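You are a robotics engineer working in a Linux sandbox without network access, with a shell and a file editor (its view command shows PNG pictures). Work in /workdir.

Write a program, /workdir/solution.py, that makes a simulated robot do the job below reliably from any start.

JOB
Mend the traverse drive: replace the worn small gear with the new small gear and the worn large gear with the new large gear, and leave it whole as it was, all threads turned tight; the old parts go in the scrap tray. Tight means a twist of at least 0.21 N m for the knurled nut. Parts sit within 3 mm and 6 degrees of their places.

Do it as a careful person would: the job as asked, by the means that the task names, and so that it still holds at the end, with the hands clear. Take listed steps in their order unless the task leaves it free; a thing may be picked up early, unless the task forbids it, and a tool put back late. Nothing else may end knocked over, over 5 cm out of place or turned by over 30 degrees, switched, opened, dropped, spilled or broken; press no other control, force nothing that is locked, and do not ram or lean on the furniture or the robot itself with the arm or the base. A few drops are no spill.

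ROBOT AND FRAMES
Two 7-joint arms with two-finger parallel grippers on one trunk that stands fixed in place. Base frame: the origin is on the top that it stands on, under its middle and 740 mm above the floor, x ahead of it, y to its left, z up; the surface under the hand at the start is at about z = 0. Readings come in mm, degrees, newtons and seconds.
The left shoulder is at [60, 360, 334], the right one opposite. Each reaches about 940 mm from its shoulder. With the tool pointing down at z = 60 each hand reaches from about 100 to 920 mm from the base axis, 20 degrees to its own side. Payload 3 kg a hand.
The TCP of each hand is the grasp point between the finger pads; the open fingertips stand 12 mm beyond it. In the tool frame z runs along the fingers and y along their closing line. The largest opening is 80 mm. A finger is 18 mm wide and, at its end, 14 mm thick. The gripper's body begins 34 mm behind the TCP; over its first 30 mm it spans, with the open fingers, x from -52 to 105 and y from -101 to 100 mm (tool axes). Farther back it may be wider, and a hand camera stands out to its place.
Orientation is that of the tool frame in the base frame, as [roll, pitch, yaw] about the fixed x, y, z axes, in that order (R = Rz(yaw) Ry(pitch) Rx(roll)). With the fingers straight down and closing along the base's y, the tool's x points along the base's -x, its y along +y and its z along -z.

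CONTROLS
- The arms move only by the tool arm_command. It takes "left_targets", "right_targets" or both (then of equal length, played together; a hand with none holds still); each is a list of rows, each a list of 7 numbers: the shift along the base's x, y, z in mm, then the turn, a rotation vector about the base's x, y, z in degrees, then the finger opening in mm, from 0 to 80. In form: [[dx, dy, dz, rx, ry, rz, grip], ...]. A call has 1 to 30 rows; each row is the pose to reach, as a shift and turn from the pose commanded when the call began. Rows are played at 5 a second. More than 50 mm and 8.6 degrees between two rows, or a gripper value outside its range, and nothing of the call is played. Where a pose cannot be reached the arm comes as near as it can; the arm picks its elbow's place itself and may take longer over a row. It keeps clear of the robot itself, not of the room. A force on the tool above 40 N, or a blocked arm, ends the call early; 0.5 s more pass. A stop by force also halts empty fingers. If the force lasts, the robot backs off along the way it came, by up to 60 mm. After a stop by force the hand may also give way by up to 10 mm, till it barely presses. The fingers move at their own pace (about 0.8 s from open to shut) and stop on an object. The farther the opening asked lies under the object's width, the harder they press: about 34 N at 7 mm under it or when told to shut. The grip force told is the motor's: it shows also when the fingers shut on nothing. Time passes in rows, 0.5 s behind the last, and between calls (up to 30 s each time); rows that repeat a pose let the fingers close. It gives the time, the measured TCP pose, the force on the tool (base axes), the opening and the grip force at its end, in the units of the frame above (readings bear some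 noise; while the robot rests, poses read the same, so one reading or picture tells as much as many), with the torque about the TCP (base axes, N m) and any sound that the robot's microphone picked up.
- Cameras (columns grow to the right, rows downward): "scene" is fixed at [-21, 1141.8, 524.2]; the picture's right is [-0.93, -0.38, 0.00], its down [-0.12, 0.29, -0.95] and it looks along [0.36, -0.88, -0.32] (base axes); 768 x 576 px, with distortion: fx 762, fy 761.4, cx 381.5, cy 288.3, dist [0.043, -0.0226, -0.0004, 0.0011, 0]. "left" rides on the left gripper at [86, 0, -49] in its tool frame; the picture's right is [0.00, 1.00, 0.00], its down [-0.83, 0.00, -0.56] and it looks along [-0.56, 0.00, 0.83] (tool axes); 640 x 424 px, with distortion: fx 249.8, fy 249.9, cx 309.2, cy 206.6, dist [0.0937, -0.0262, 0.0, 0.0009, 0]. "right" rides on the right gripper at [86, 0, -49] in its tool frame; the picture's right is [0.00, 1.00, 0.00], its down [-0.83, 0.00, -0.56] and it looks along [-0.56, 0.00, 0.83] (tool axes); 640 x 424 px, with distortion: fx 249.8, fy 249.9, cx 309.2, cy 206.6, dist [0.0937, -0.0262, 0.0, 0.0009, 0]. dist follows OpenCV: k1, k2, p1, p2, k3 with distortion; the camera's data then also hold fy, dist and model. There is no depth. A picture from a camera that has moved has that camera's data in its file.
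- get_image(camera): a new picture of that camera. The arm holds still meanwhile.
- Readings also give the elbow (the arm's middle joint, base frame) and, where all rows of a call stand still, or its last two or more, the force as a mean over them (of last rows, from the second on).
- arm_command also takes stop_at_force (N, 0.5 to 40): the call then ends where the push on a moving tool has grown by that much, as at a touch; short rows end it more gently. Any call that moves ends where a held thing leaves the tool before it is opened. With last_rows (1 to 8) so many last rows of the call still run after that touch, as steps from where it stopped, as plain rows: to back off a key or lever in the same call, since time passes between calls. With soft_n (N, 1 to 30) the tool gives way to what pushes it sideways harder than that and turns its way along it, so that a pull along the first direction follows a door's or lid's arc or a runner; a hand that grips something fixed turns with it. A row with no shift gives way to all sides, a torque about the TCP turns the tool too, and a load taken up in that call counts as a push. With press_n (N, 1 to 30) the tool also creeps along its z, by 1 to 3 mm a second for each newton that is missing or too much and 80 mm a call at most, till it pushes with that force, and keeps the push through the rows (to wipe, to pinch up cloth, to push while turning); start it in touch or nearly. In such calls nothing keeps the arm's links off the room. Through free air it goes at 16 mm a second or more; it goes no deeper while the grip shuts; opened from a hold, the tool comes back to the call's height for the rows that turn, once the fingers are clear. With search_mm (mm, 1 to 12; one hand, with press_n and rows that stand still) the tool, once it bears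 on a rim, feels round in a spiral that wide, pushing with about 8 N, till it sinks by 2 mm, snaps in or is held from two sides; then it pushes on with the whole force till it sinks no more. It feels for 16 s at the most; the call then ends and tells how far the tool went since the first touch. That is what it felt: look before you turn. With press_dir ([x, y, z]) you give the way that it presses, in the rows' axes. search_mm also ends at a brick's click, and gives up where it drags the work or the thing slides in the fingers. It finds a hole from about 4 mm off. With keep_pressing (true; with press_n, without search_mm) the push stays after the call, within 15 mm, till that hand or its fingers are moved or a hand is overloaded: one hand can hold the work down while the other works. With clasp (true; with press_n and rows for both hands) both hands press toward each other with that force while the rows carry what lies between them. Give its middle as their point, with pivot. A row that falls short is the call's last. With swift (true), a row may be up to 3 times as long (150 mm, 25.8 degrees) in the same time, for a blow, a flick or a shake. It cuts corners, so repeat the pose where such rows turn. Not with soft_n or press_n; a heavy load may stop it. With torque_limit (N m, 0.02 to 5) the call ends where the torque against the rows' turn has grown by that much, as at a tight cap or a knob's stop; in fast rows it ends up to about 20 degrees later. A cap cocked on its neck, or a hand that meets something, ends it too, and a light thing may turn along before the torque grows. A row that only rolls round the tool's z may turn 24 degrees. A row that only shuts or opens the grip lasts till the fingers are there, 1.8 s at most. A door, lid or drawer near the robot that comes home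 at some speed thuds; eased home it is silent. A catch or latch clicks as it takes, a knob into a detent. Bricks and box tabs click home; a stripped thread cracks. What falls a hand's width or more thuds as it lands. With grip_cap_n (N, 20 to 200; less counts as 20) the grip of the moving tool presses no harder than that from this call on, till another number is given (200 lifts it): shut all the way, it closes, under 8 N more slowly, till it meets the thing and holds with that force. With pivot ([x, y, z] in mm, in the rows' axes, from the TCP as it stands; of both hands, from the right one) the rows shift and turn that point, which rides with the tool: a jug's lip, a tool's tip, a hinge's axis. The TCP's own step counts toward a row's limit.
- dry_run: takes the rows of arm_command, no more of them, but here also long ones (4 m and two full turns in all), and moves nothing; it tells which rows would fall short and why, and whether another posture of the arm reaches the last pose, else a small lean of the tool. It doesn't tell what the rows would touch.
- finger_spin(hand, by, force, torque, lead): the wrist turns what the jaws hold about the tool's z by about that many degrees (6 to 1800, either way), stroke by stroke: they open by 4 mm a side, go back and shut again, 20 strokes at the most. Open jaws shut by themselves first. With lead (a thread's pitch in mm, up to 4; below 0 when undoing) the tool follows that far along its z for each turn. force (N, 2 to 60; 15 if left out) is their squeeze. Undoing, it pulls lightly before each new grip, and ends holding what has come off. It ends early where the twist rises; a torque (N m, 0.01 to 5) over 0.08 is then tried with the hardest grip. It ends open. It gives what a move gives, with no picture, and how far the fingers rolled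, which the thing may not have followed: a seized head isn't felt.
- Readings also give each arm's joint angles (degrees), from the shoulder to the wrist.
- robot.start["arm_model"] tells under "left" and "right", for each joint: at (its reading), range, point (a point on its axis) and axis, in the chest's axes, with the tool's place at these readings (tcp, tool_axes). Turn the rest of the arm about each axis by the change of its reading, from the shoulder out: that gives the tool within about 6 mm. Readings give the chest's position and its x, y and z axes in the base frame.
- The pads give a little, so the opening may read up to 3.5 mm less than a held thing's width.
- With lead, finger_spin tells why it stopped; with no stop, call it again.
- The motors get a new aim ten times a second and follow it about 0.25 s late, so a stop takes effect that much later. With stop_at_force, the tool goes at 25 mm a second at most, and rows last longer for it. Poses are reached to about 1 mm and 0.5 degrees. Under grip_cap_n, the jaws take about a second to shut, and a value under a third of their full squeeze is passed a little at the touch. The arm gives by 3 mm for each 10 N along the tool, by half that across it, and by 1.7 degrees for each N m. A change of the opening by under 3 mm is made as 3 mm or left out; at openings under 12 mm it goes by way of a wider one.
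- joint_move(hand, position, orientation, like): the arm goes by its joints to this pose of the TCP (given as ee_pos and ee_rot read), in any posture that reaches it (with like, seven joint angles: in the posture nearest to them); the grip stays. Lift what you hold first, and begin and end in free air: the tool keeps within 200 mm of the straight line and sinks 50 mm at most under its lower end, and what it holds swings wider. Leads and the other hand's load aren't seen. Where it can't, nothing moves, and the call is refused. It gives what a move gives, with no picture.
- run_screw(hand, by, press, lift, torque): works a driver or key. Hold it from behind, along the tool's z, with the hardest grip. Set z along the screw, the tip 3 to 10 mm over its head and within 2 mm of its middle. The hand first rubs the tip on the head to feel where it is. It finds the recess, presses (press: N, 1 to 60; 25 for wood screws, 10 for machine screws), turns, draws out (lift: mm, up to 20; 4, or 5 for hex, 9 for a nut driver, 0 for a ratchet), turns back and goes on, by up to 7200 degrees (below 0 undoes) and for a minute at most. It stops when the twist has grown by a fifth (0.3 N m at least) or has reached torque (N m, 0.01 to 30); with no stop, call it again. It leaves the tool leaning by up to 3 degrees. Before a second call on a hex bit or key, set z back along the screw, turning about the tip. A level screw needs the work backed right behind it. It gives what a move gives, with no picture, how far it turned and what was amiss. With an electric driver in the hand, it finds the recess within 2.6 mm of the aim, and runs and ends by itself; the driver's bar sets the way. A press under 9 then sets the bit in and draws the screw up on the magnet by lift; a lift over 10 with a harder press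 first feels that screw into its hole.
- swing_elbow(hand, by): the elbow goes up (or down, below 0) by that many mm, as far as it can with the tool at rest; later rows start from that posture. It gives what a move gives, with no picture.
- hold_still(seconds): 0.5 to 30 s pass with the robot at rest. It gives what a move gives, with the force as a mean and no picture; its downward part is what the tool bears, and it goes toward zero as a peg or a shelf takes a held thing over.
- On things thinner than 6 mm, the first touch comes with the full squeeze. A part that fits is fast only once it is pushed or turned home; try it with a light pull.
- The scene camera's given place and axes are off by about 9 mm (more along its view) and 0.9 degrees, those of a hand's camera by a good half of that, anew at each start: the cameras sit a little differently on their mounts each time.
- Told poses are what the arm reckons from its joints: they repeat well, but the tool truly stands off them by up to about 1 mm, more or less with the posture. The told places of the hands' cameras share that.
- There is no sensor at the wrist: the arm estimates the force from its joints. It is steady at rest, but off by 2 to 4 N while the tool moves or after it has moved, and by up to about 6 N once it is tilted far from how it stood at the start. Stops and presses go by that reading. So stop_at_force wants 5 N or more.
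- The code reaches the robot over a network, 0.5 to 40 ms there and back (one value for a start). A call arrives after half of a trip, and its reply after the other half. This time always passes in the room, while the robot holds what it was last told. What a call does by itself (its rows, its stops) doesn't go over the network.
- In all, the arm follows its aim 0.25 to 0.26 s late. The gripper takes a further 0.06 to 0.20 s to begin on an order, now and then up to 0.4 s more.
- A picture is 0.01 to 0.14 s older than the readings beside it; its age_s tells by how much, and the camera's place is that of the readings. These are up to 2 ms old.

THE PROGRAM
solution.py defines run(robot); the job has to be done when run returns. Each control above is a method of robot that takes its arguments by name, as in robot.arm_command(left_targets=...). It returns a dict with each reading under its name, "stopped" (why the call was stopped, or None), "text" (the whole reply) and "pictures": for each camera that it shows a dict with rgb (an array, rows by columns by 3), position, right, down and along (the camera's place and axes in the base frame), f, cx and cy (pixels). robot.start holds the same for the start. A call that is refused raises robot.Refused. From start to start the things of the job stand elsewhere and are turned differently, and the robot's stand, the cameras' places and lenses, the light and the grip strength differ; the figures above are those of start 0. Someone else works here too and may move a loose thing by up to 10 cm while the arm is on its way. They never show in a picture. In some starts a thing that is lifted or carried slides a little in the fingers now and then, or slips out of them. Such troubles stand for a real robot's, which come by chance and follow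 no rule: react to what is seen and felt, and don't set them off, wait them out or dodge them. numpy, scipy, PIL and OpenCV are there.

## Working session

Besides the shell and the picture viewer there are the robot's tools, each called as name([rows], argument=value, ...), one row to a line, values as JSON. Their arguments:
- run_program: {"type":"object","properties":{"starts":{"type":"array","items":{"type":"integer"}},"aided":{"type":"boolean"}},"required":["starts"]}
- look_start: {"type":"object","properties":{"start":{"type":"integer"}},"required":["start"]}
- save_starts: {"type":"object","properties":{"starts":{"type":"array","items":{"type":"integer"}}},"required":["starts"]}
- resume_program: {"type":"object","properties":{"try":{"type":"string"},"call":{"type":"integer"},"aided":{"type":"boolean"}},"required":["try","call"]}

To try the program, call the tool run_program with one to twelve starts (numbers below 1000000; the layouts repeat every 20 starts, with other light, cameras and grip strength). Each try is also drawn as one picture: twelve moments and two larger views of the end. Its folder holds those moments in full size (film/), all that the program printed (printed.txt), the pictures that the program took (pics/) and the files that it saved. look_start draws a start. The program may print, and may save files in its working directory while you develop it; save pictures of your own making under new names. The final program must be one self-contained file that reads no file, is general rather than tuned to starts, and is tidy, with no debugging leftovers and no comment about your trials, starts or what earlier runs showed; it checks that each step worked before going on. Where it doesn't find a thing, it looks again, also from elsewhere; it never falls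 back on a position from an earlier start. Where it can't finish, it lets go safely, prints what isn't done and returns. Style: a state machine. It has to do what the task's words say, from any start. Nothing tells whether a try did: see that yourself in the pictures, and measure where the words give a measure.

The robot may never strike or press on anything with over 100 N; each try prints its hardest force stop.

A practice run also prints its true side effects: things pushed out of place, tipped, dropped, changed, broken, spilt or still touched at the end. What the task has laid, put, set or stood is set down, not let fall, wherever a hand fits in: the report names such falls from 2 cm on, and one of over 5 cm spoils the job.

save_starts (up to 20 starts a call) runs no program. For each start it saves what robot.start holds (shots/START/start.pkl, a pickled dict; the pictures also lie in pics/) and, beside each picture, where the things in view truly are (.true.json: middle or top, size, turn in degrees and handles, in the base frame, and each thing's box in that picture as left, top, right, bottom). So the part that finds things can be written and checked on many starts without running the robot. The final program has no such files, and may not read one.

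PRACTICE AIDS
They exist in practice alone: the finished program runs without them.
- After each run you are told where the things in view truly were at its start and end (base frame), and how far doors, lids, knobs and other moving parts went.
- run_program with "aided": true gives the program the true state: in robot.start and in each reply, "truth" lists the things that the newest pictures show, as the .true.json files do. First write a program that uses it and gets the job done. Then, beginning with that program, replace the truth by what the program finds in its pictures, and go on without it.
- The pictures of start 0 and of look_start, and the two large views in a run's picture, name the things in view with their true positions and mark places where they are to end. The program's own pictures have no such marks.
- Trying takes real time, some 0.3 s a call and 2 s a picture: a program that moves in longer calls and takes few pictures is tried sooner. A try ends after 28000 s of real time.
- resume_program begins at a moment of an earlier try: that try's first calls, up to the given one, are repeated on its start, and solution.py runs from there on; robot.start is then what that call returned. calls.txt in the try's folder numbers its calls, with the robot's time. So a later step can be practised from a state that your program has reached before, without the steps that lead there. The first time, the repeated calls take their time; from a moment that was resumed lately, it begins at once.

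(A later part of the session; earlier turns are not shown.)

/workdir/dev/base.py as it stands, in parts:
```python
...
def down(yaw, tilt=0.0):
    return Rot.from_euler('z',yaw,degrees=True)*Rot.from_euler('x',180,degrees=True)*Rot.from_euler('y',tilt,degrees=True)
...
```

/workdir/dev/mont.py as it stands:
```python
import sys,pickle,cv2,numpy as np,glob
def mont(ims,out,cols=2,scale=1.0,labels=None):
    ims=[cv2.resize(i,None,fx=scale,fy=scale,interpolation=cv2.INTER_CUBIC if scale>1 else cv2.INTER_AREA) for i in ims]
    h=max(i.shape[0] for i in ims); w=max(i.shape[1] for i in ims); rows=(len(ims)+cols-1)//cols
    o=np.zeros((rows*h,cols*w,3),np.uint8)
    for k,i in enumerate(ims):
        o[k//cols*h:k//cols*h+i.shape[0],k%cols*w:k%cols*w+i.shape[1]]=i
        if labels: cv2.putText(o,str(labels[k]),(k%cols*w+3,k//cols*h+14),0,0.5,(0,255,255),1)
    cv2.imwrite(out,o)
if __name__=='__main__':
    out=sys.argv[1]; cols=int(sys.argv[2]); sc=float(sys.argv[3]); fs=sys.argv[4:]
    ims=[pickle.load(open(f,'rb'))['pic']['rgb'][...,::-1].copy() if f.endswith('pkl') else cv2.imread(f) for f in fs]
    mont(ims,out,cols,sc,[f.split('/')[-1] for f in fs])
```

```bash
cd /workdir; d=$(ls -d runs/* | tail -1); cat $d/out.txt; sed 's/[0-9.]\+/N/g' $d/why.txt | sed 's/row N (//; s/.*row N: //' | sort | uniq -c | sort -rn | head -14 | cut -c1-250
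```

```text
L 190 388 BBBBB BBBB. BBBB. JJBB. JJBBB 
L 220 345 BBBB. BB... BBB.. BJ... BB... 
L 125 217 JJBBb JJB.. JBB.. BBB.. BJBB. 
L 126 193 Jj.bB JJ... JJ... Bj... BJ... 
L 141 177 jj.bB j.... J.... j.... jj... 
L 229 299 BB... Bj... BB... BB... Bb... 
L 238 268 jb... j.... J.... j.... jb... 
L 123 46 ..bBB ..BBO BBBBB ..... ..... 
L 256 316 bB... b.... J.... j.... bb... 
L 255 260 j.... j.... j.... j.... j.... 
L 178 121 ....b ..... ..... ..... ..... 
L 347 333 ..... ..... ..... ..... ..... 
L 261 174 ..... ..... ..... ..... ..... 
t 0.1718784024165227
R 190 388 BOO OOB OOX OOX OOO OOO OOO OOB 
R 220 345 BOO Oo. OB. OOX OOO OOO oOO OOB 
R 125 217 BB. OB. OBB OBB OOO OOO OOB OBB 
R 126 193 BB. O.. OB. OOB oOO oOO OBB OBb 
R 141 177 Bb. B.. ... .OB .OO .OO .BB B.b 
R 229 299 BO. O.. OB. BOX OOO oOO oOO BBB 
R 238 268 bo. O.. ... B.x .OO .OO .OO BBB 
R 123 46 bBB b.. ... ... ..o .BO ..B ..B 
R 256 316 Bo. O.. O.. o.X OOO oOO oOO oOB 
R 255 260 bo. o.. ... ..x .oO .oO .oO ... 
R 178 121 b.. ... ... ... .oo .oo ..b ... 
R 347 333 b.. ... ..X .XX .XX .oO ..o ... 
R 261 174 b.. ... ... ... ..o .oo ... ... 
     41 the arm would meet the robot's body; short by N mm and N degrees; no clear posture reaches the last pose from here; it does with the tool turned by [N, N, N] degrees about the base axes)
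     39 the arm would meet the other arm; short by N mm and N degrees; no clear posture reaches the last pose from here)
     38 the arm would meet the other arm; short by N mm and N degrees; no clear posture reaches the last pose from here; it does with the tool turned by [N, N, N] degrees about the base axes)
     32 the arm would meet the robot's body; short by N mm and N degrees; no clear posture reaches the last pose from here; it does with the tool turned by [-N, N, N] degrees about the base axes)
     27 the arm would meet the other arm; short by N mm and N degrees; another posture of the arm reaches the last pose)
     26 the arm would meet the robot's body; short by N mm and N degrees; no clear posture reaches the last pose from here)
     23 the arm would meet the robot's body; short by N mm and N degrees; another posture of the arm reaches the last pose)
     18 joint N, N at its end (N is at the shoulder); short by N mm and N degrees; another posture of the arm reaches the last pose)
     14 the arm would meet the other arm; short by N mm and N degrees; no clear posture reaches the last pose from here; it does with the tool turned by [N, N, -N] degrees about the base axes)
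     10 joint N, N at its end (N is at the shoulder); short by N mm and N degrees; no clear posture reaches the last pose from here; it does with the tool turned by [N, N, N] degrees about the base axes)
      5 the arm would meet the robot's body; short by N mm and N degrees; no clear posture reaches the last pose from here; it does with the tool turned by [N, N, -N] degrees about the base axes)
      5 joint N, N at its end (N is at the shoulder); short by N mm and N degrees; no clear posture reaches the last pose from here)
      4 the arm would meet the robot's body; short by N mm and N degrees; no clear posture reaches the last pose from here; it does with the tool turned by [-N, N, -N] degrees about the base axes)
      4 the arm is stretched; short by N mm and N degrees; no clear posture reaches the last pose from here; it does with the tool turned by [N, -N, -N] degrees about the base axes)
```

```bash
cd /workdir; ls runs dev; python3 dev/mont.py pics/m.png 3 1.0 runs/013_start{21,23,27}/v_s{R1,L1,L2}.pkl runs/013_start22/v_c{l0,l1,l2}.pkl
```

```text
dev:
base.py
e1.py
e10.py
e2.py
e3.py
e4.py
e4b.py
e5.py
e6.py
e7.py
e8.py
e9.py
mont.py

runs:
002_start1
003_start0
004_start0
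005_start0
006_start0
007_start0
008_start0
009_start0
010_start0
011_start0
012_start0
013_start20
013_start21
013_start22
013_start23
013_start24
013_start25
013_start26
013_start27
013_start28
013_start29
013_start30
013_start31
014_start0
```

View /workdir/pics/m.png

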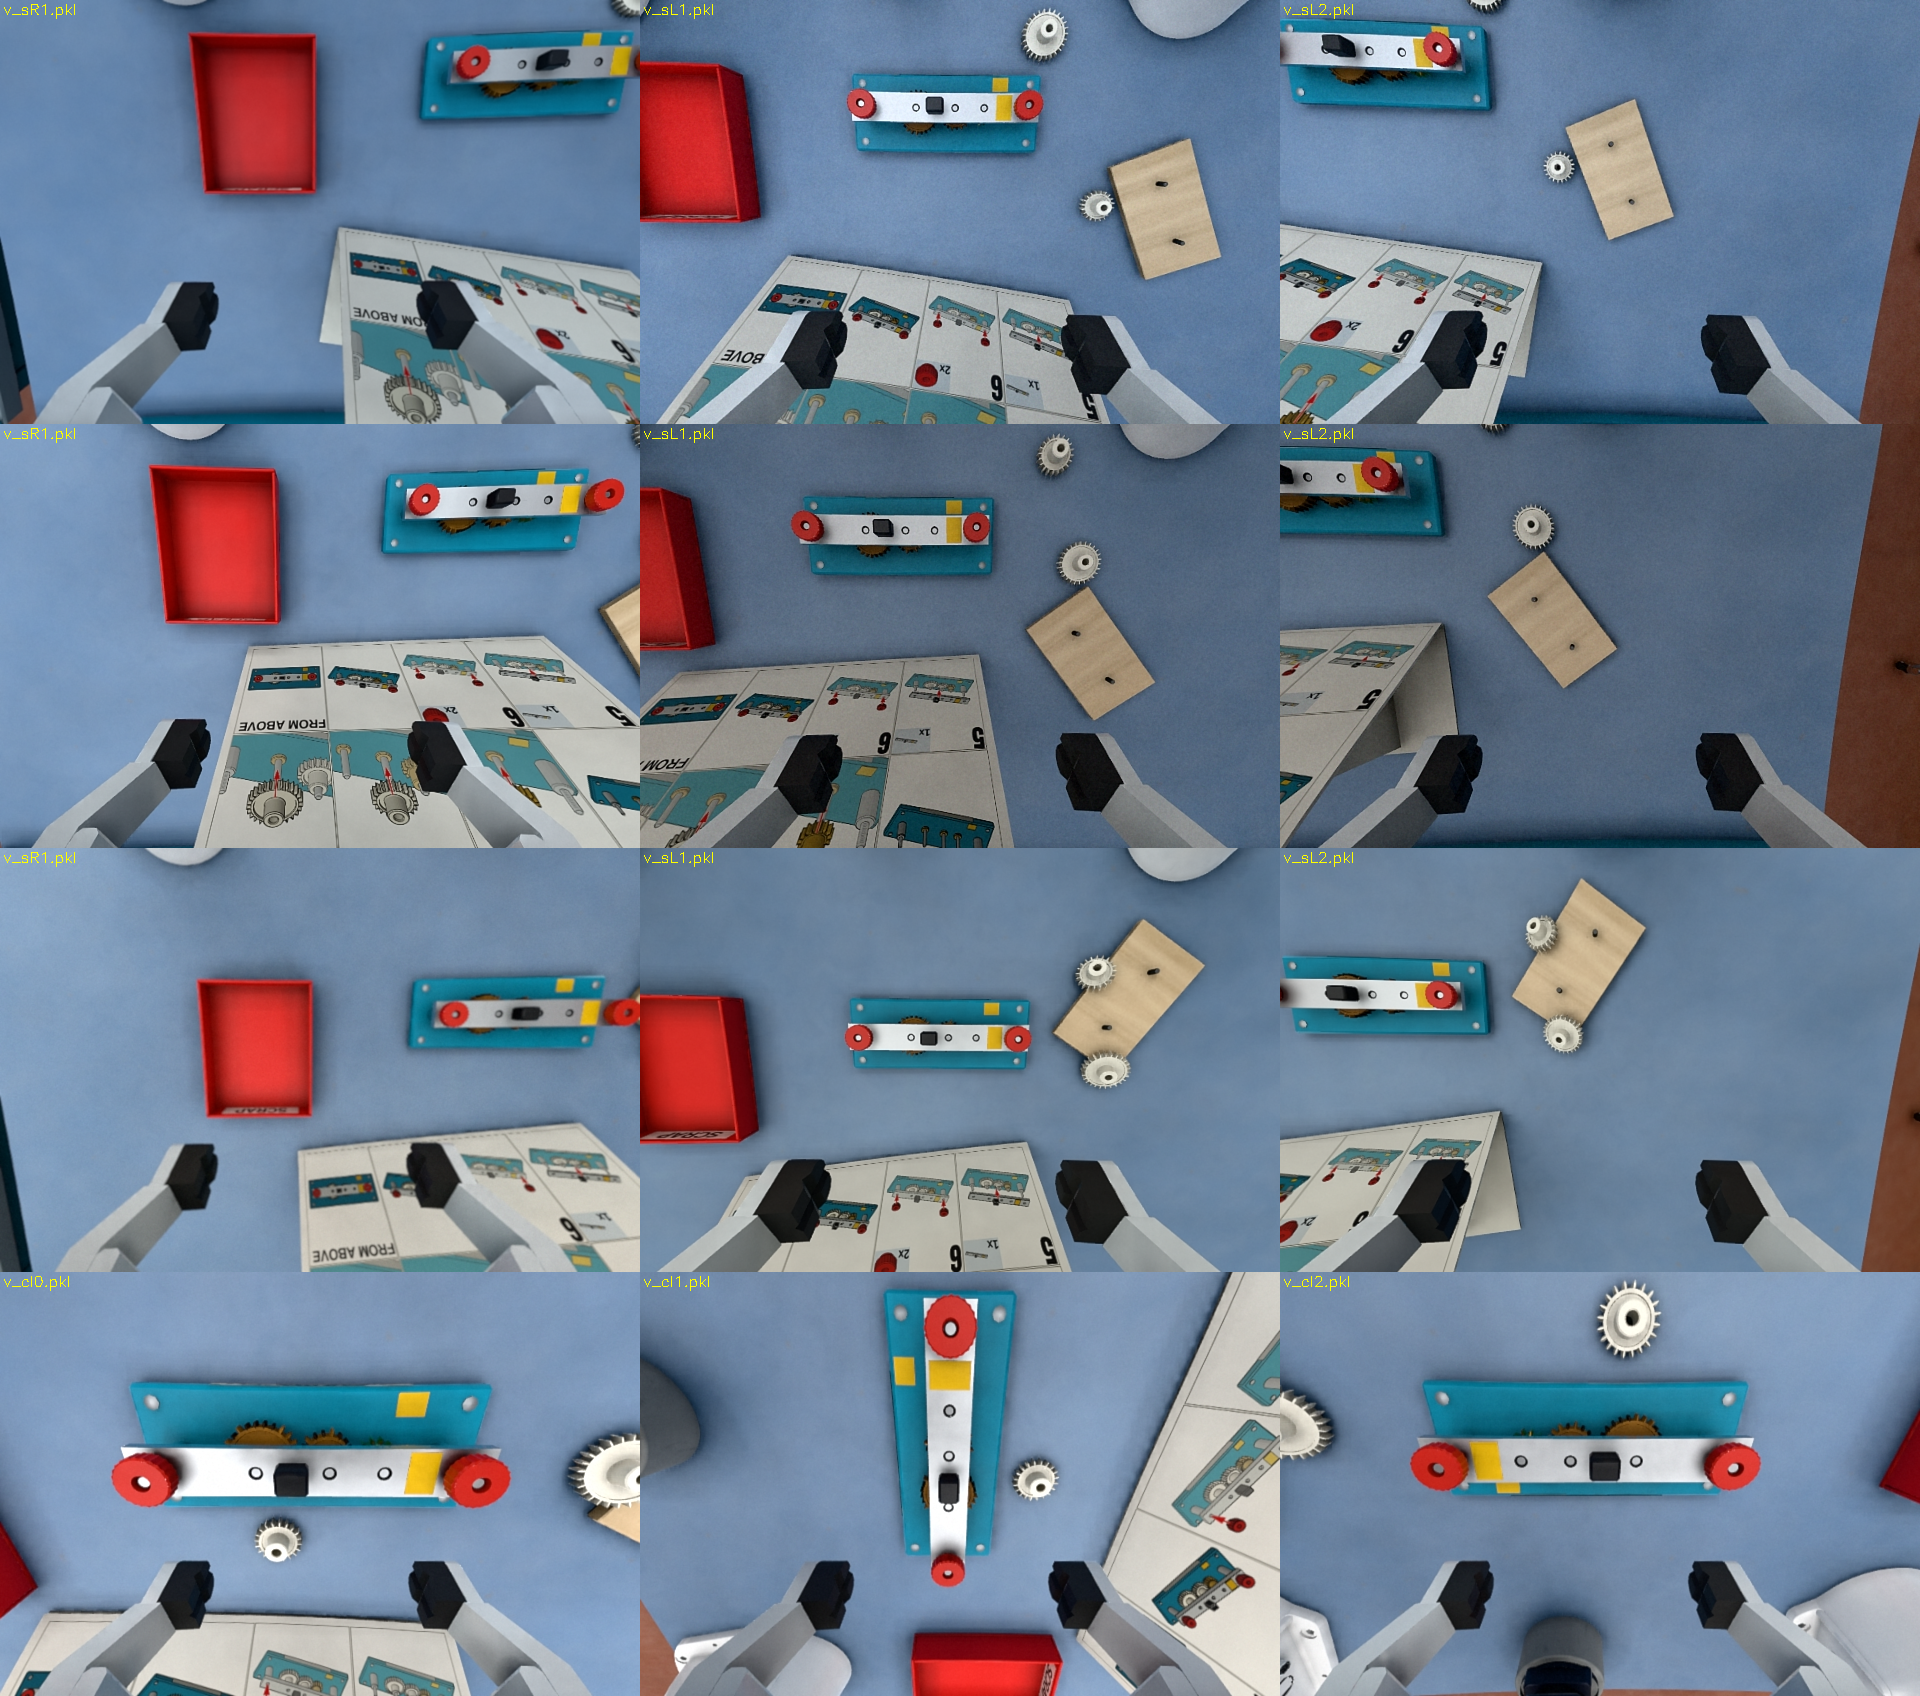

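```bash
cd /workdir
python3 - <<'E'
import sys; sys.path.insert(0,'dev')
import pickle,cv2,numpy as np
from mont import mont
ims=[];lab=[]
for s,t in [(20,'gs0'),(20,'gl1'),(22,'gl0'),(22,'gs1'),(27,'gs0'),(27,'gl0'),(27,'gl1'),(25,'gl0'),(25,'gs0'),(21,'gs0'),(31,'gl0'),(28,'gs1')]:
    v=pickle.load(open(f'runs/013_start{s}/v_{t}.pkl','rb')); T=pickle.load(open(f'runs/013_start{s}/truth.pkl','rb'))
    p=v['pic']; P=np.array(T['small gear' if t[1]=='s' else 'large gear']['centre'])-p['position']
    u=p['cx']+p['f']*P@p['right']/(P@p['along']); w=p['cy']+p['f']*P@p['down']/(P@p['along'])
    im=cv2.getRectSubPix(p['rgb'][...,::-1].copy(),(130,130),(float(u),float(w))); ims.append(im); lab.append(f'{s}{t}')
mont(ims,'pics/m.png',4,3.4,lab)
E
```

```text
(no output)
```

View /workdir/pics/m.png

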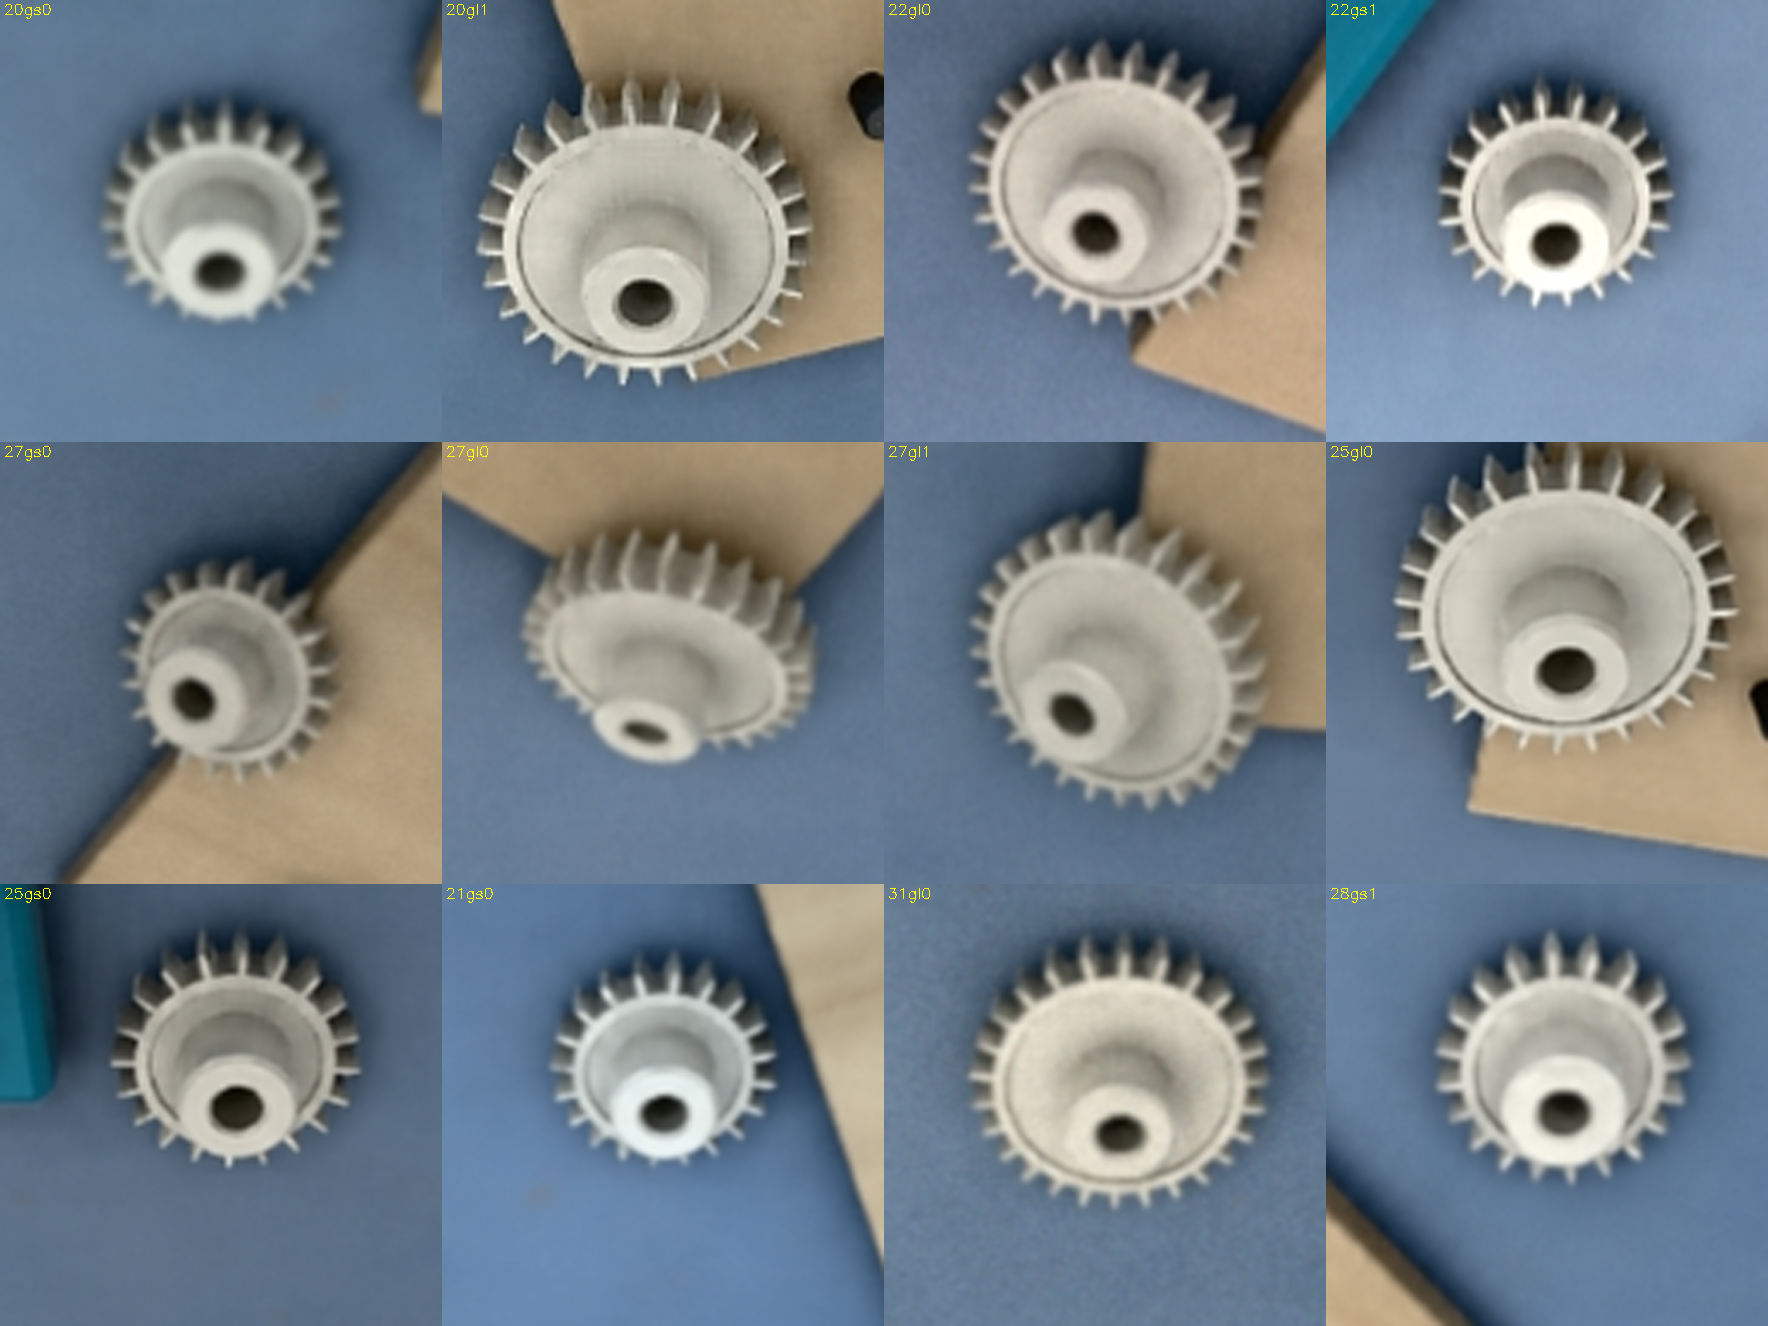

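```bash
mkdir -p /workdir/src && cd /workdir/src && cat > a_core.py <<'E'
"""Mends the traverse drive: swaps the two worn gears for the new ones and closes the drive again.

Lengths are in mm, angles in degrees, forces in N, all in the robot's base frame unless a name says otherwise.
"""
import itertools
from dataclasses import dataclass, field

import cv2
import numpy as np
from scipy.optimize import least_squares
from scipy.spatial.transform import Rotation

# ---------------------------------------------------------------- geometry

UP = np.array([0.0, 0.0, 1.0])


def turn(rotvec):
    return Rotation.from_rotvec(np.asarray(rotvec, float), degrees=True).as_matrix()


def rotvec_of(matrix):
    return Rotation.from_matrix(matrix).as_rotvec(degrees=True)


def yawed(angle):
    return turn([0, 0, angle])


def wrap(angle):
    return (angle + 180) % 360 - 180


def bearing(vector):
    return float(np.degrees(np.arctan2(vector[1], vector[0])))


def apart(a, b):
    """Distance of two places as seen from above."""
    return float(np.hypot(a[0] - b[0], a[1] - b[1]))


def leaning_to(axis):
    """The least rotation that takes the vertical to the given axis."""
    pivot = np.cross(UP, axis)
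    angle = np.degrees(np.arctan2(np.linalg.norm(pivot), axis[2]))
    return turn(pivot / np.linalg.norm(pivot) * angle if np.linalg.norm(pivot) > 1e-9 else [angle, 0, 0])


def pointing_down(heading, tilt=0.0):
    """Tool axes with the camera on the side of the heading; a tilt leans the body away from that side."""
    return yawed(heading) @ turn([180, 0, 0]) @ turn([0, tilt, 0])


def heading_of(tool_axes):
    return bearing(tool_axes[:, 1]) + 90


class Pose:
    def __init__(self, p=(0, 0, 0), R=None):
        self.p = np.array(p, float)
        self.R = np.eye(3) if R is None else R

    def __call__(self, points):
        return np.asarray(points, float) @ self.R.T + self.p

    def __mul__(self, other):
        return Pose(self(other.p), self.R @ other.R)

    def inv(self):
        return Pose(-self.R.T @ self.p, self.R.T)

    def shifted(self, by):
        return Pose(self.p + by, self.R)

    def at_height(self, z):
        return Pose([self.p[0], self.p[1], z], self.R)

    def nudged(self, step):
        """Shifted by step[:3] and turned about its own origin by step[3:]."""
        return Pose(self.p + step[:3], turn(step[3:]) @ self.R)

    @property
    def axis(self):
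        return self.R[:, 2]

    @property
    def tilt(self):
        return float(np.degrees(np.arccos(np.clip(self.R[2, 2], -1, 1))))

    @property
    def yaw(self):
        return bearing(self.R[:, 0])


class Box:
    def __init__(self, xs, ys, zs):
        spans = np.array([xs, ys, zs], float)
        self.middle, self.half = spans.mean(1), np.abs(spans[:, 1] - spans[:, 0]) / 2
        self.corners = np.array(list(itertools.product(*spans)))

    def distance(self, points):
        excess = np.abs(points - self.middle) - self.half
        return np.linalg.norm(np.maximum(excess, 0), axis=-1) + np.minimum(excess.max(-1), 0)

    def skin(self, pitch):
        """Points spread over the surface."""
        lines = [np.linspace(m - h, m + h, int(2 * h / pitch) + 2) for m, h in zip(self.middle, self.half)]
        points = np.array(list(itertools.product(*lines)))
        return points[self.distance(points) > -1e-6]


class Cylinder:
    def __init__(self, radius, zs, y=0.0):
        self.radius, self.middle, self.half = radius, np.array([0, y, np.mean(zs)]), abs(zs[1] - zs[0]) / 2
        angles = np.linspace(0, 2 * np.pi, 24, endpoint=False)
        self.corners = np.array([[radius * np.cos(a), y + radius * np.sin(a), z] for z in zs for a in angles])

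    def distance(self, points):
        q = points - self.middle
        excess = np.stack([np.hypot(q[..., 0], q[..., 1]) - self.radius, np.abs(q[..., 2]) - self.half], -1)
        return np.linalg.norm(np.maximum(excess, 0), axis=-1) + np.minimum(excess.max(-1), 0)

    def skin(self, pitch):
        return self.corners


@dataclass
class Edge:
    """A line on a thing at which a colour channel falls in the outward direction."""
    points: np.ndarray
    along: np.ndarray
    outward: np.ndarray
    channel: str
    weight: float = 1.0
    outline: bool = False  # shows only where the wall under it faces away from the camera


def circle(radius, z, channel, x=0.0, y=0.0, count=24, hole=False, **rest):
    angles = np.linspace(0, 2 * np.pi, count, endpoint=False)
    radial = np.c_[np.cos(angles), np.sin(angles), np.zeros(count)]
    return Edge(radial * radius + [x, y, z], np.cross(UP, radial), -radial if hole else radial, channel, **rest)


def rectangle(xs, ys, z, channel, count=6, **rest):
    corners = np.array([[xs[0], ys[0], z], [xs[1], ys[0], z], [xs[1], ys[1], z], [xs[0], ys[1], z]], float)
    shares = np.linspace(0.15, 0.85, count)[:, None]
    sides = [(a, b - a) for a, b in zip(corners, np.roll(corners, -1, 0))]
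    along = np.vstack([np.tile(d / np.linalg.norm(d), (count, 1)) for _, d in sides])
    return Edge(np.vstack([a + shares * d for a, d in sides]), along, np.cross(along, UP), channel, **rest)


class Shape:
    """What a thing looks like and the room it takes, in its own frame."""

    def __init__(self, solids, edges=()):
        self.solids, self.edges = list(solids), list(edges)

    def distance(self, points):
        return np.min([solid.distance(points) for solid in self.solids], axis=0)

    def skin(self, pitch=8.0):
        return np.vstack([solid.skin(pitch) for solid in self.solids])

    def joined(self, *others):
        """This shape with others, each given with its offset."""
        solids, edges = list(self.solids), list(self.edges)
        for shape, offset in others:
            solids += [Moved(solid, offset) for solid in shape.solids]
            edges += [Edge(e.points + offset, e.along, e.outward, e.channel, e.weight, e.outline) for e in shape.edges]
        return Shape(solids, edges)


class Moved:
    def __init__(self, solid, offset):
        self.solid, self.offset, self.corners = solid, np.array(offset, float), solid.corners + offset

    def distance(self, points):
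        return self.solid.distance(points - self.offset)

    def skin(self, pitch):
        return self.solid.skin(pitch) + self.offset


E
cat > c_view.py <<'E'
# ---------------------------------------------------------------- pictures

TABLE_RGB = np.array([100.0, 130.0, 170.0])
CHANNELS = {"light": [0.4, 0.5, 0.1], "red": [1, -0.5, -0.5], "yellow": [0.5, 0.5, -1], "teal": [-1, 1, 0],
            "pale": [1, -1, 0], "warm": [1, 0, -1]}


def tool_pose(reading, side):
    angles = Rotation.from_euler("xyz", reading[side + "_ee_rot"], degrees=True)
    return Pose(reading[side + "_ee_pos"], angles.as_matrix())


class View:
    """A hand camera's picture, balanced on the table's colour, with where it was taken from."""

    def __init__(self, picture, tool, opening, mount):
        self.tool, self.opening, self.mount = tool, opening, mount
        axes = Rotation.from_matrix(np.column_stack([picture[k] for k in ("right", "down", "along")]))
        self.told = Pose(picture["position"], axes.as_matrix())
        self.focal = np.array([picture["f"], picture.get("fy", picture["f"])], float)
        self.centre = np.array([picture["cx"], picture["cy"]], float)
        self.lens = np.array(picture.get("dist", np.zeros(5)), float)
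        rgb = cv2.GaussianBlur(np.asarray(picture["rgb"], np.float32), (0, 0), 0.7)
        red, green, blue = (rgb[..., k] + 1 for k in range(3))
        table = (red > 0.4 * blue) & (red < 0.85 * blue) & (green > 0.62 * blue) & (green < 0.93 * blue) & (blue > 50)
        self.rgb = rgb * (TABLE_RGB / np.median(rgb[table], axis=0) if table.sum() > 2000 else 1)
        self.rgb = self.rgb.astype(np.float32)
        self.size = np.array(rgb.shape[1::-1])
        self._channels = {}
        self.place_camera(mount)

    def place_camera(self, mount):
        """Takes the camera to sit off its told place by the given pose."""
        self.mount, self.camera = mount, self.told * mount
        self.fingers = self.cover(finger_shape(self.opening), self.tool, margin=3)

    def channel(self, name):
        if name not in self._channels:
            self._channels[name] = self.rgb @ np.array(CHANNELS[name], np.float32)
        return self._channels[name]

    def project(self, points, camera=None):
        q = (camera or self.camera).inv()(points)
        xy = q[..., :2] / np.maximum(q[..., 2:], 1.0)
        x, y = xy[..., 0], xy[..., 1]
        r2 = np.minimum(x * x + y * y, 3.0)
        k1, k2, p1, p2, k3 = self.lens
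        scale = 1 + r2 * (k1 + r2 * (k2 + r2 * k3))
        bent = np.stack([x * scale + 2 * p1 * x * y + p2 * (r2 + 2 * x * x),
                         y * scale + p1 * (r2 + 2 * y * y) + 2 * p2 * x * y], -1)
        return np.clip(bent * self.focal + self.centre, -3000, 3000)

    def on_plane(self, pixel, z):
        """The point at that height which the pixel shows."""
        matrix = np.array([[self.focal[0], 0, self.centre[0]], [0, self.focal[1], self.centre[1]], [0, 0, 1]])
        xy = cv2.undistortPoints(np.array([[pixel]], float), matrix, self.lens)[0, 0]
        ray = self.camera.R @ np.r_[xy, 1]
        return self.camera.p + ray * (z - self.camera.p[2]) / min(ray[2], -1e-3)

    def scale_at(self, point):
        """Pixels to the mm."""
        return self.focal[0] / max(self.camera.inv()(point)[2], 10.0)

    def sample(self, image, pixels):
        flat = np.asarray(pixels, np.float32).reshape(-1, 2)
        rows = np.resize(flat, (len(flat) // 512 + 1, 512, 2))
        values = cv2.remap(image, rows, None, cv2.INTER_LINEAR, borderMode=cv2.BORDER_REPLICATE)
        return values.reshape(-1, *image.shape[2:])[:len(flat)].reshape(pixels.shape[:-1] + image.shape[2:])

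    def shows(self, pixels):
        """Which pixels lie in the picture and not behind a finger."""
        inside = np.all((pixels > 2) & (pixels < self.size - 3), axis=-1)
        return inside & (self.sample(self.fingers, pixels) == 0)

    def cover(self, shape, pose, margin=0):
        """The mask of the pixels that a shape covers."""
        mask = np.zeros(self.size[::-1], np.uint8)
        for solid in shape.solids:
            points = pose(solid.skin(25.0))
            points = points[self.camera.inv()(points)[:, 2] > 15]
            if len(points) > 2:
                cv2.fillConvexPoly(mask, cv2.convexHull(np.round(self.project(points)).astype(np.int32)), 1)
        return cv2.dilate(mask, np.ones((2 * margin + 1,) * 2, np.uint8)) if margin else mask


class Trace:
    """The edges of a shape that one view can show, and where the picture has them."""

    def __init__(self, view, shape, pose, screens=()):
        self.view = view
        eye = pose.inv()(view.camera.p)
        stack = {k: np.vstack([getattr(e, k) for e in shape.edges]) for k in ("points", "along", "outward")}
        owner = np.concatenate([[k] * len(e.points) for k, e in enumerate(shape.edges)])
        to_eye = eye - stack["points"]
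        to_eye /= np.linalg.norm(to_eye, axis=1, keepdims=True)
        sight = stack["points"][:, None] + to_eye[:, None] * np.geomspace(2.5, 70, 16)[:, None]
        keep = (to_eye[:, 2] > 0.15) & (shape.distance(sight).min(1) > 0.2)
        for screen, place in screens:
            keep &= screen.distance(place.inv()(pose(sight))).min(1) > 1.0
        facing = np.sum(to_eye * stack["outward"], 1) > 0.03
        keep &= ~(np.array([e.outline for e in shape.edges])[owner] & facing)
        keep &= view.shows(view.project(pose(stack["points"])))
        self.points, along, outward, self.owner = (a[keep] for a in (*stack.values(), owner))
        self.pixels = view.project(pose(self.points))
        tangent = view.project(pose(self.points + 0.2 * along)) - self.pixels
        self.normal = tangent[:, ::-1] * [1, -1] / (np.linalg.norm(tangent, axis=1, keepdims=True) + 1e-9)
        side = view.project(pose(self.points + 0.2 * outward)) - self.pixels
        self.normal *= np.where(np.sum(side * self.normal, 1) < 0, -1, 1)[:, None]
        self.channels = np.array([e.channel for e in shape.edges])[self.owner]
        self.weight = np.array([e.weight for e in shape.edges])[self.owner]
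        self.found = self.strength = None

    def fall(self, pixels):
        """How much each point's channel falls across the edge, at pixels[point, ...]."""
        fall = np.zeros(pixels.shape[:-1], np.float32)
        normal = self.normal.reshape((-1,) + (1,) * (pixels.ndim - 2) + (2,))
        for name in set(self.channels):
            rows, image = self.channels == name, self.view.channel(name)
            fall[rows] = (self.view.sample(image, pixels[rows] - normal[rows])
                          - self.view.sample(image, pixels[rows] + normal[rows]))
        return fall

    def slide(self, reach):
        """Shifts the whole trace in the picture to where it fits best, and tells how well it does."""
        if not len(self.points):
            return 0.0
        steps = np.arange(-reach, reach + 0.1, 1.5)
        shifts = np.array(list(itertools.product(steps, steps)))
        score = self.weight @ np.tanh(self.fall(self.pixels[:, None] + shifts) / 25)
        self.pixels = self.pixels + shifts[score.argmax()]
        return float(score.max() / self.weight.sum())

    def snap(self, reach):
        """Looks for each point's edge along its normal."""
        steps = np.arange(-reach - 0.5, reach + 0.6, 0.5)
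        fall = self.fall(self.pixels[:, None] + steps[:, None] * self.normal[:, None])
        peak = (fall[:, 1:-1] >= fall[:, :-2]) & (fall[:, 1:-1] > fall[:, 2:])
        best = np.argmax(peak * fall[:, 1:-1] * np.exp(-0.5 * (steps[1:-1] / reach) ** 2), axis=1)
        rows = np.arange(len(best))
        before, top, after = (fall[rows, best + k] for k in range(3))
        offset = steps[best + 1] + np.clip(0.25 * (before - after) / np.minimum(before - 2 * top + after, -1e-6), -1, 1)
        self.found = self.pixels + offset[:, None] * self.normal
        self.strength = np.where(peak[rows, best], np.clip((top - 3) / 15, 0, 1), 0)

    def misses(self, pose, camera=None):
        return np.sum((self.view.project(pose(self.points), camera) - self.found) * self.normal, 1)

    def residuals(self, pose, camera=None):
        return self.misses(pose, camera) * self.strength * np.sqrt(self.weight)

    def support(self, pose):
        """The weight of the points whose edge lies where the pose puts it."""
        return float(np.sum(self.weight * self.strength * (np.abs(self.misses(pose)) < 1.0)))


def solve(residuals, count):
    """The parameters that make the residuals least; gross ones count for little."""
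    def softened(x):
        measured, priors = residuals(x)
        return np.r_[np.sign(measured) * 0.7 * np.sqrt(np.log1p((measured / 0.7) ** 2)), priors]
    return least_squares(softened, np.zeros(count), method="lm", max_nfev=12 * count).x


def fit(shape, pose, views, spread, screens=(), slide=0.0, reaches=(4, 2.5, 1.5)):
    """Fits a shape's edges to views. spread: how far (x, y, z, three turns) may lie off the pose; 0 holds one fast.

    Gives the pose and the share of the edges in sight that agree with it.
    """
    free, spread, step = np.flatnonzero(spread), np.array(spread, float), np.zeros(6)

    def stepped(x):
        total = step.copy()
        total[free] += x
        return total

    def residuals(x):
        total = stepped(x)
        at = pose.nudged(total)
        return np.concatenate([trace.residuals(at) for trace in traces]), total[free] / spread[free]

    for round_, reach in enumerate(reaches):
        traces = [trace for trace in (Trace(v, shape, pose.nudged(step), screens) for v in views) if len(trace.points) > 5]
        if not traces:
            return pose, 0.0
        for trace in traces:
            if slide and round_ == 0:
                trace.slide(slide)
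            trace.snap(reach)
        if len(free):
            step = stepped(solve(residuals, len(free)))
    pose = pose.nudged(step)
    return pose, sum(t.support(pose) for t in traces) / sum(t.weight.sum() for t in traces)


def calibrate(shape, pose, views):
    """Finds how a camera truly sits on its mount, and the place of a thing on the table, from views all round it."""
    state = np.zeros(9)

    def unpack(x):
        return Pose().nudged(x[:6]), pose.nudged(np.r_[x[6:8], 0, 0, 0, x[8]])

    def residuals(x):
        mount, at = unpack(state + x)
        priors = (state + x) / [5, 5, 5, 0.5, 0.5, 0.5, 20, 20, 5]
        return np.concatenate([t.residuals(at, t.view.told * mount) for t in traces]), priors

    for slide, reach in ((21, 5), (6, 4), (0, 2.5), (0, 1.5)):
        traces = [Trace(view, shape, unpack(state)[1]) for view in views]
        for trace in traces:
            if slide:
                trace.slide(slide)
            trace.snap(reach)
        state = state + solve(residuals, 9)
        mount, at = unpack(state)
        for view in views:
            view.place_camera(mount)
    return mount, at, min(t.support(at) / max(t.weight.sum(), 1) for t in traces)


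E
cat > ../dev/geo.py <<'E'
import sys,pickle,glob,time
exec(open('/workdir/src/a_core.py').read()); exec(open('/workdir/src/c_view.py').read())
sys.path.insert(0,'/workdir/dev'); from mont import mont
def finger_shape(opening):
    h=opening/2
    return Shape([b for s in(-1,1) for b in(Box((-9,9),(s*(h-1),s*(h+14)),(-10,12)),Box((-10,10),(s*(h+7),s*(h+20)),(-24,-8)),Box((-11,11),(s*(h+10),s*(h+27)),(-45,-22)))])
def load(f,mount=None):
    v=pickle.load(open(f,'rb')); h=v['hand']
    V=View(v['pic'],tool_pose(v,h),v[h+'_grip_width'],mount or Pose()); V.raw=v['pic']['rgb']; V.hand=h; V.truth=v.get('truth'); return V
def draw(V,items,sc=2,mask=False):
    im=cv2.resize(V.raw[...,::-1].copy(),None,fx=sc,fy=sc,interpolation=cv2.INTER_CUBIC)
    for shape,pose in items:
        t=Trace(V,shape,pose)
        for p in t.pixels: cv2.circle(im,tuple(np.round((p+.5)*sc-.5).astype(int)),1,(0,255,0),-1)
    if mask:
        cs,_=cv2.findContours(cv2.resize(V.fingers,None,fx=sc,fy=sc),cv2.RETR_LIST,cv2.CHAIN_APPROX_SIMPLE); cv2.drawContours(im,cs,-1,(255,0,255),1)
    return im
G=dict(pz=14.,bx=36.,by=104.,br=4.3,yx0=-42.,yx1=-24.,yy0=55.,yy1=73.,bz=51.,qx=14.,qy0=58.,qy1=76.,h0=-35.,h1=12.,h2=46.,hr=4.6,nr=14.5,nz=67.,ny=94.,ex=16.,ey=110.,px=46.,py=114.,pe=13.)
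def model(g):
    e=[circle(g['br'],g['pz'],'pale',sx*g['bx'],sy*g['by'],count=12) for sx in(-1,1) for sy in(-1,1)]
    e+=[rectangle((g['yx0'],g['yx1']),(g['yy0'],g['yy1']),g['pz'],'yellow'),rectangle((-g['qx'],g['qx']),(g['qy0'],g['qy1']),g['bz'],'yellow')]
    e+=[circle(g['hr'],g['bz'],'light',0,g[k],count=12,hole=True) for k in('h0','h1','h2')]
    e+=[circle(g['nr'],g['nz'],'red',0,s*g['ny'],count=32,outline=True) for s in(-1,1)]
    e+=[rectangle((-g['ex'],g['ex']),(-g['ey'],g['ey']),g['bz'],'light',count=10,weight=.5),rectangle((-g['px'],g['px']),(-g['py'],g['py']),g['pe'],'teal',count=10,outline=True,weight=.5)]
    s=[Box((-16,16),(-110,110),(44,50.7)),Box((-10,10),(-22,-2),(51,70)),Cylinder(14,(55,66.7),94),Cylinder(14,(55,66.7),-94),Cylinder(10,(14,44),94),Cylinder(10,(14,44),-94)]
    return Shape(s,e)
if __name__=='__main__':
    ims=[]
    for s in(20,22):
        T=pickle.load(open(f'/workdir/runs/013_start{s}/truth.pkl','rb')); D=Pose(np.r_[T['shaft bridge']['centre'][:2],0])
        vs=[load(f'/workdir/runs/013_start{s}/v_cl{i}.pkl') for i in range(3)]
        t=time.time(); m,at,q=calibrate(model(G),D,vs); print(m.p.round(2),rotvec_of(m.R).round(2),(at.p-D.p).round(2),round(at.yaw,2),round(q,2),time.time()-t)
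        ims+=[draw(v,[(model(G),at)],2,True) for v in vs]
    mont([ims[0],ims[4]],'/workdir/pics/m.png',1)
E
python3 ../dev/geo.py
```

```text
[ 0.4  -2.8   9.01] [-0.06 -0.24 -0.26] [ 0.45 -0.21  0.  ] -0.14 0.51 0.37268900871276855
[-1.35  0.32 -3.25] [-0.13  0.11  0.5 ] [-0.35  1.25  0.  ] -0.96 0.49 0.17956328392028809
```

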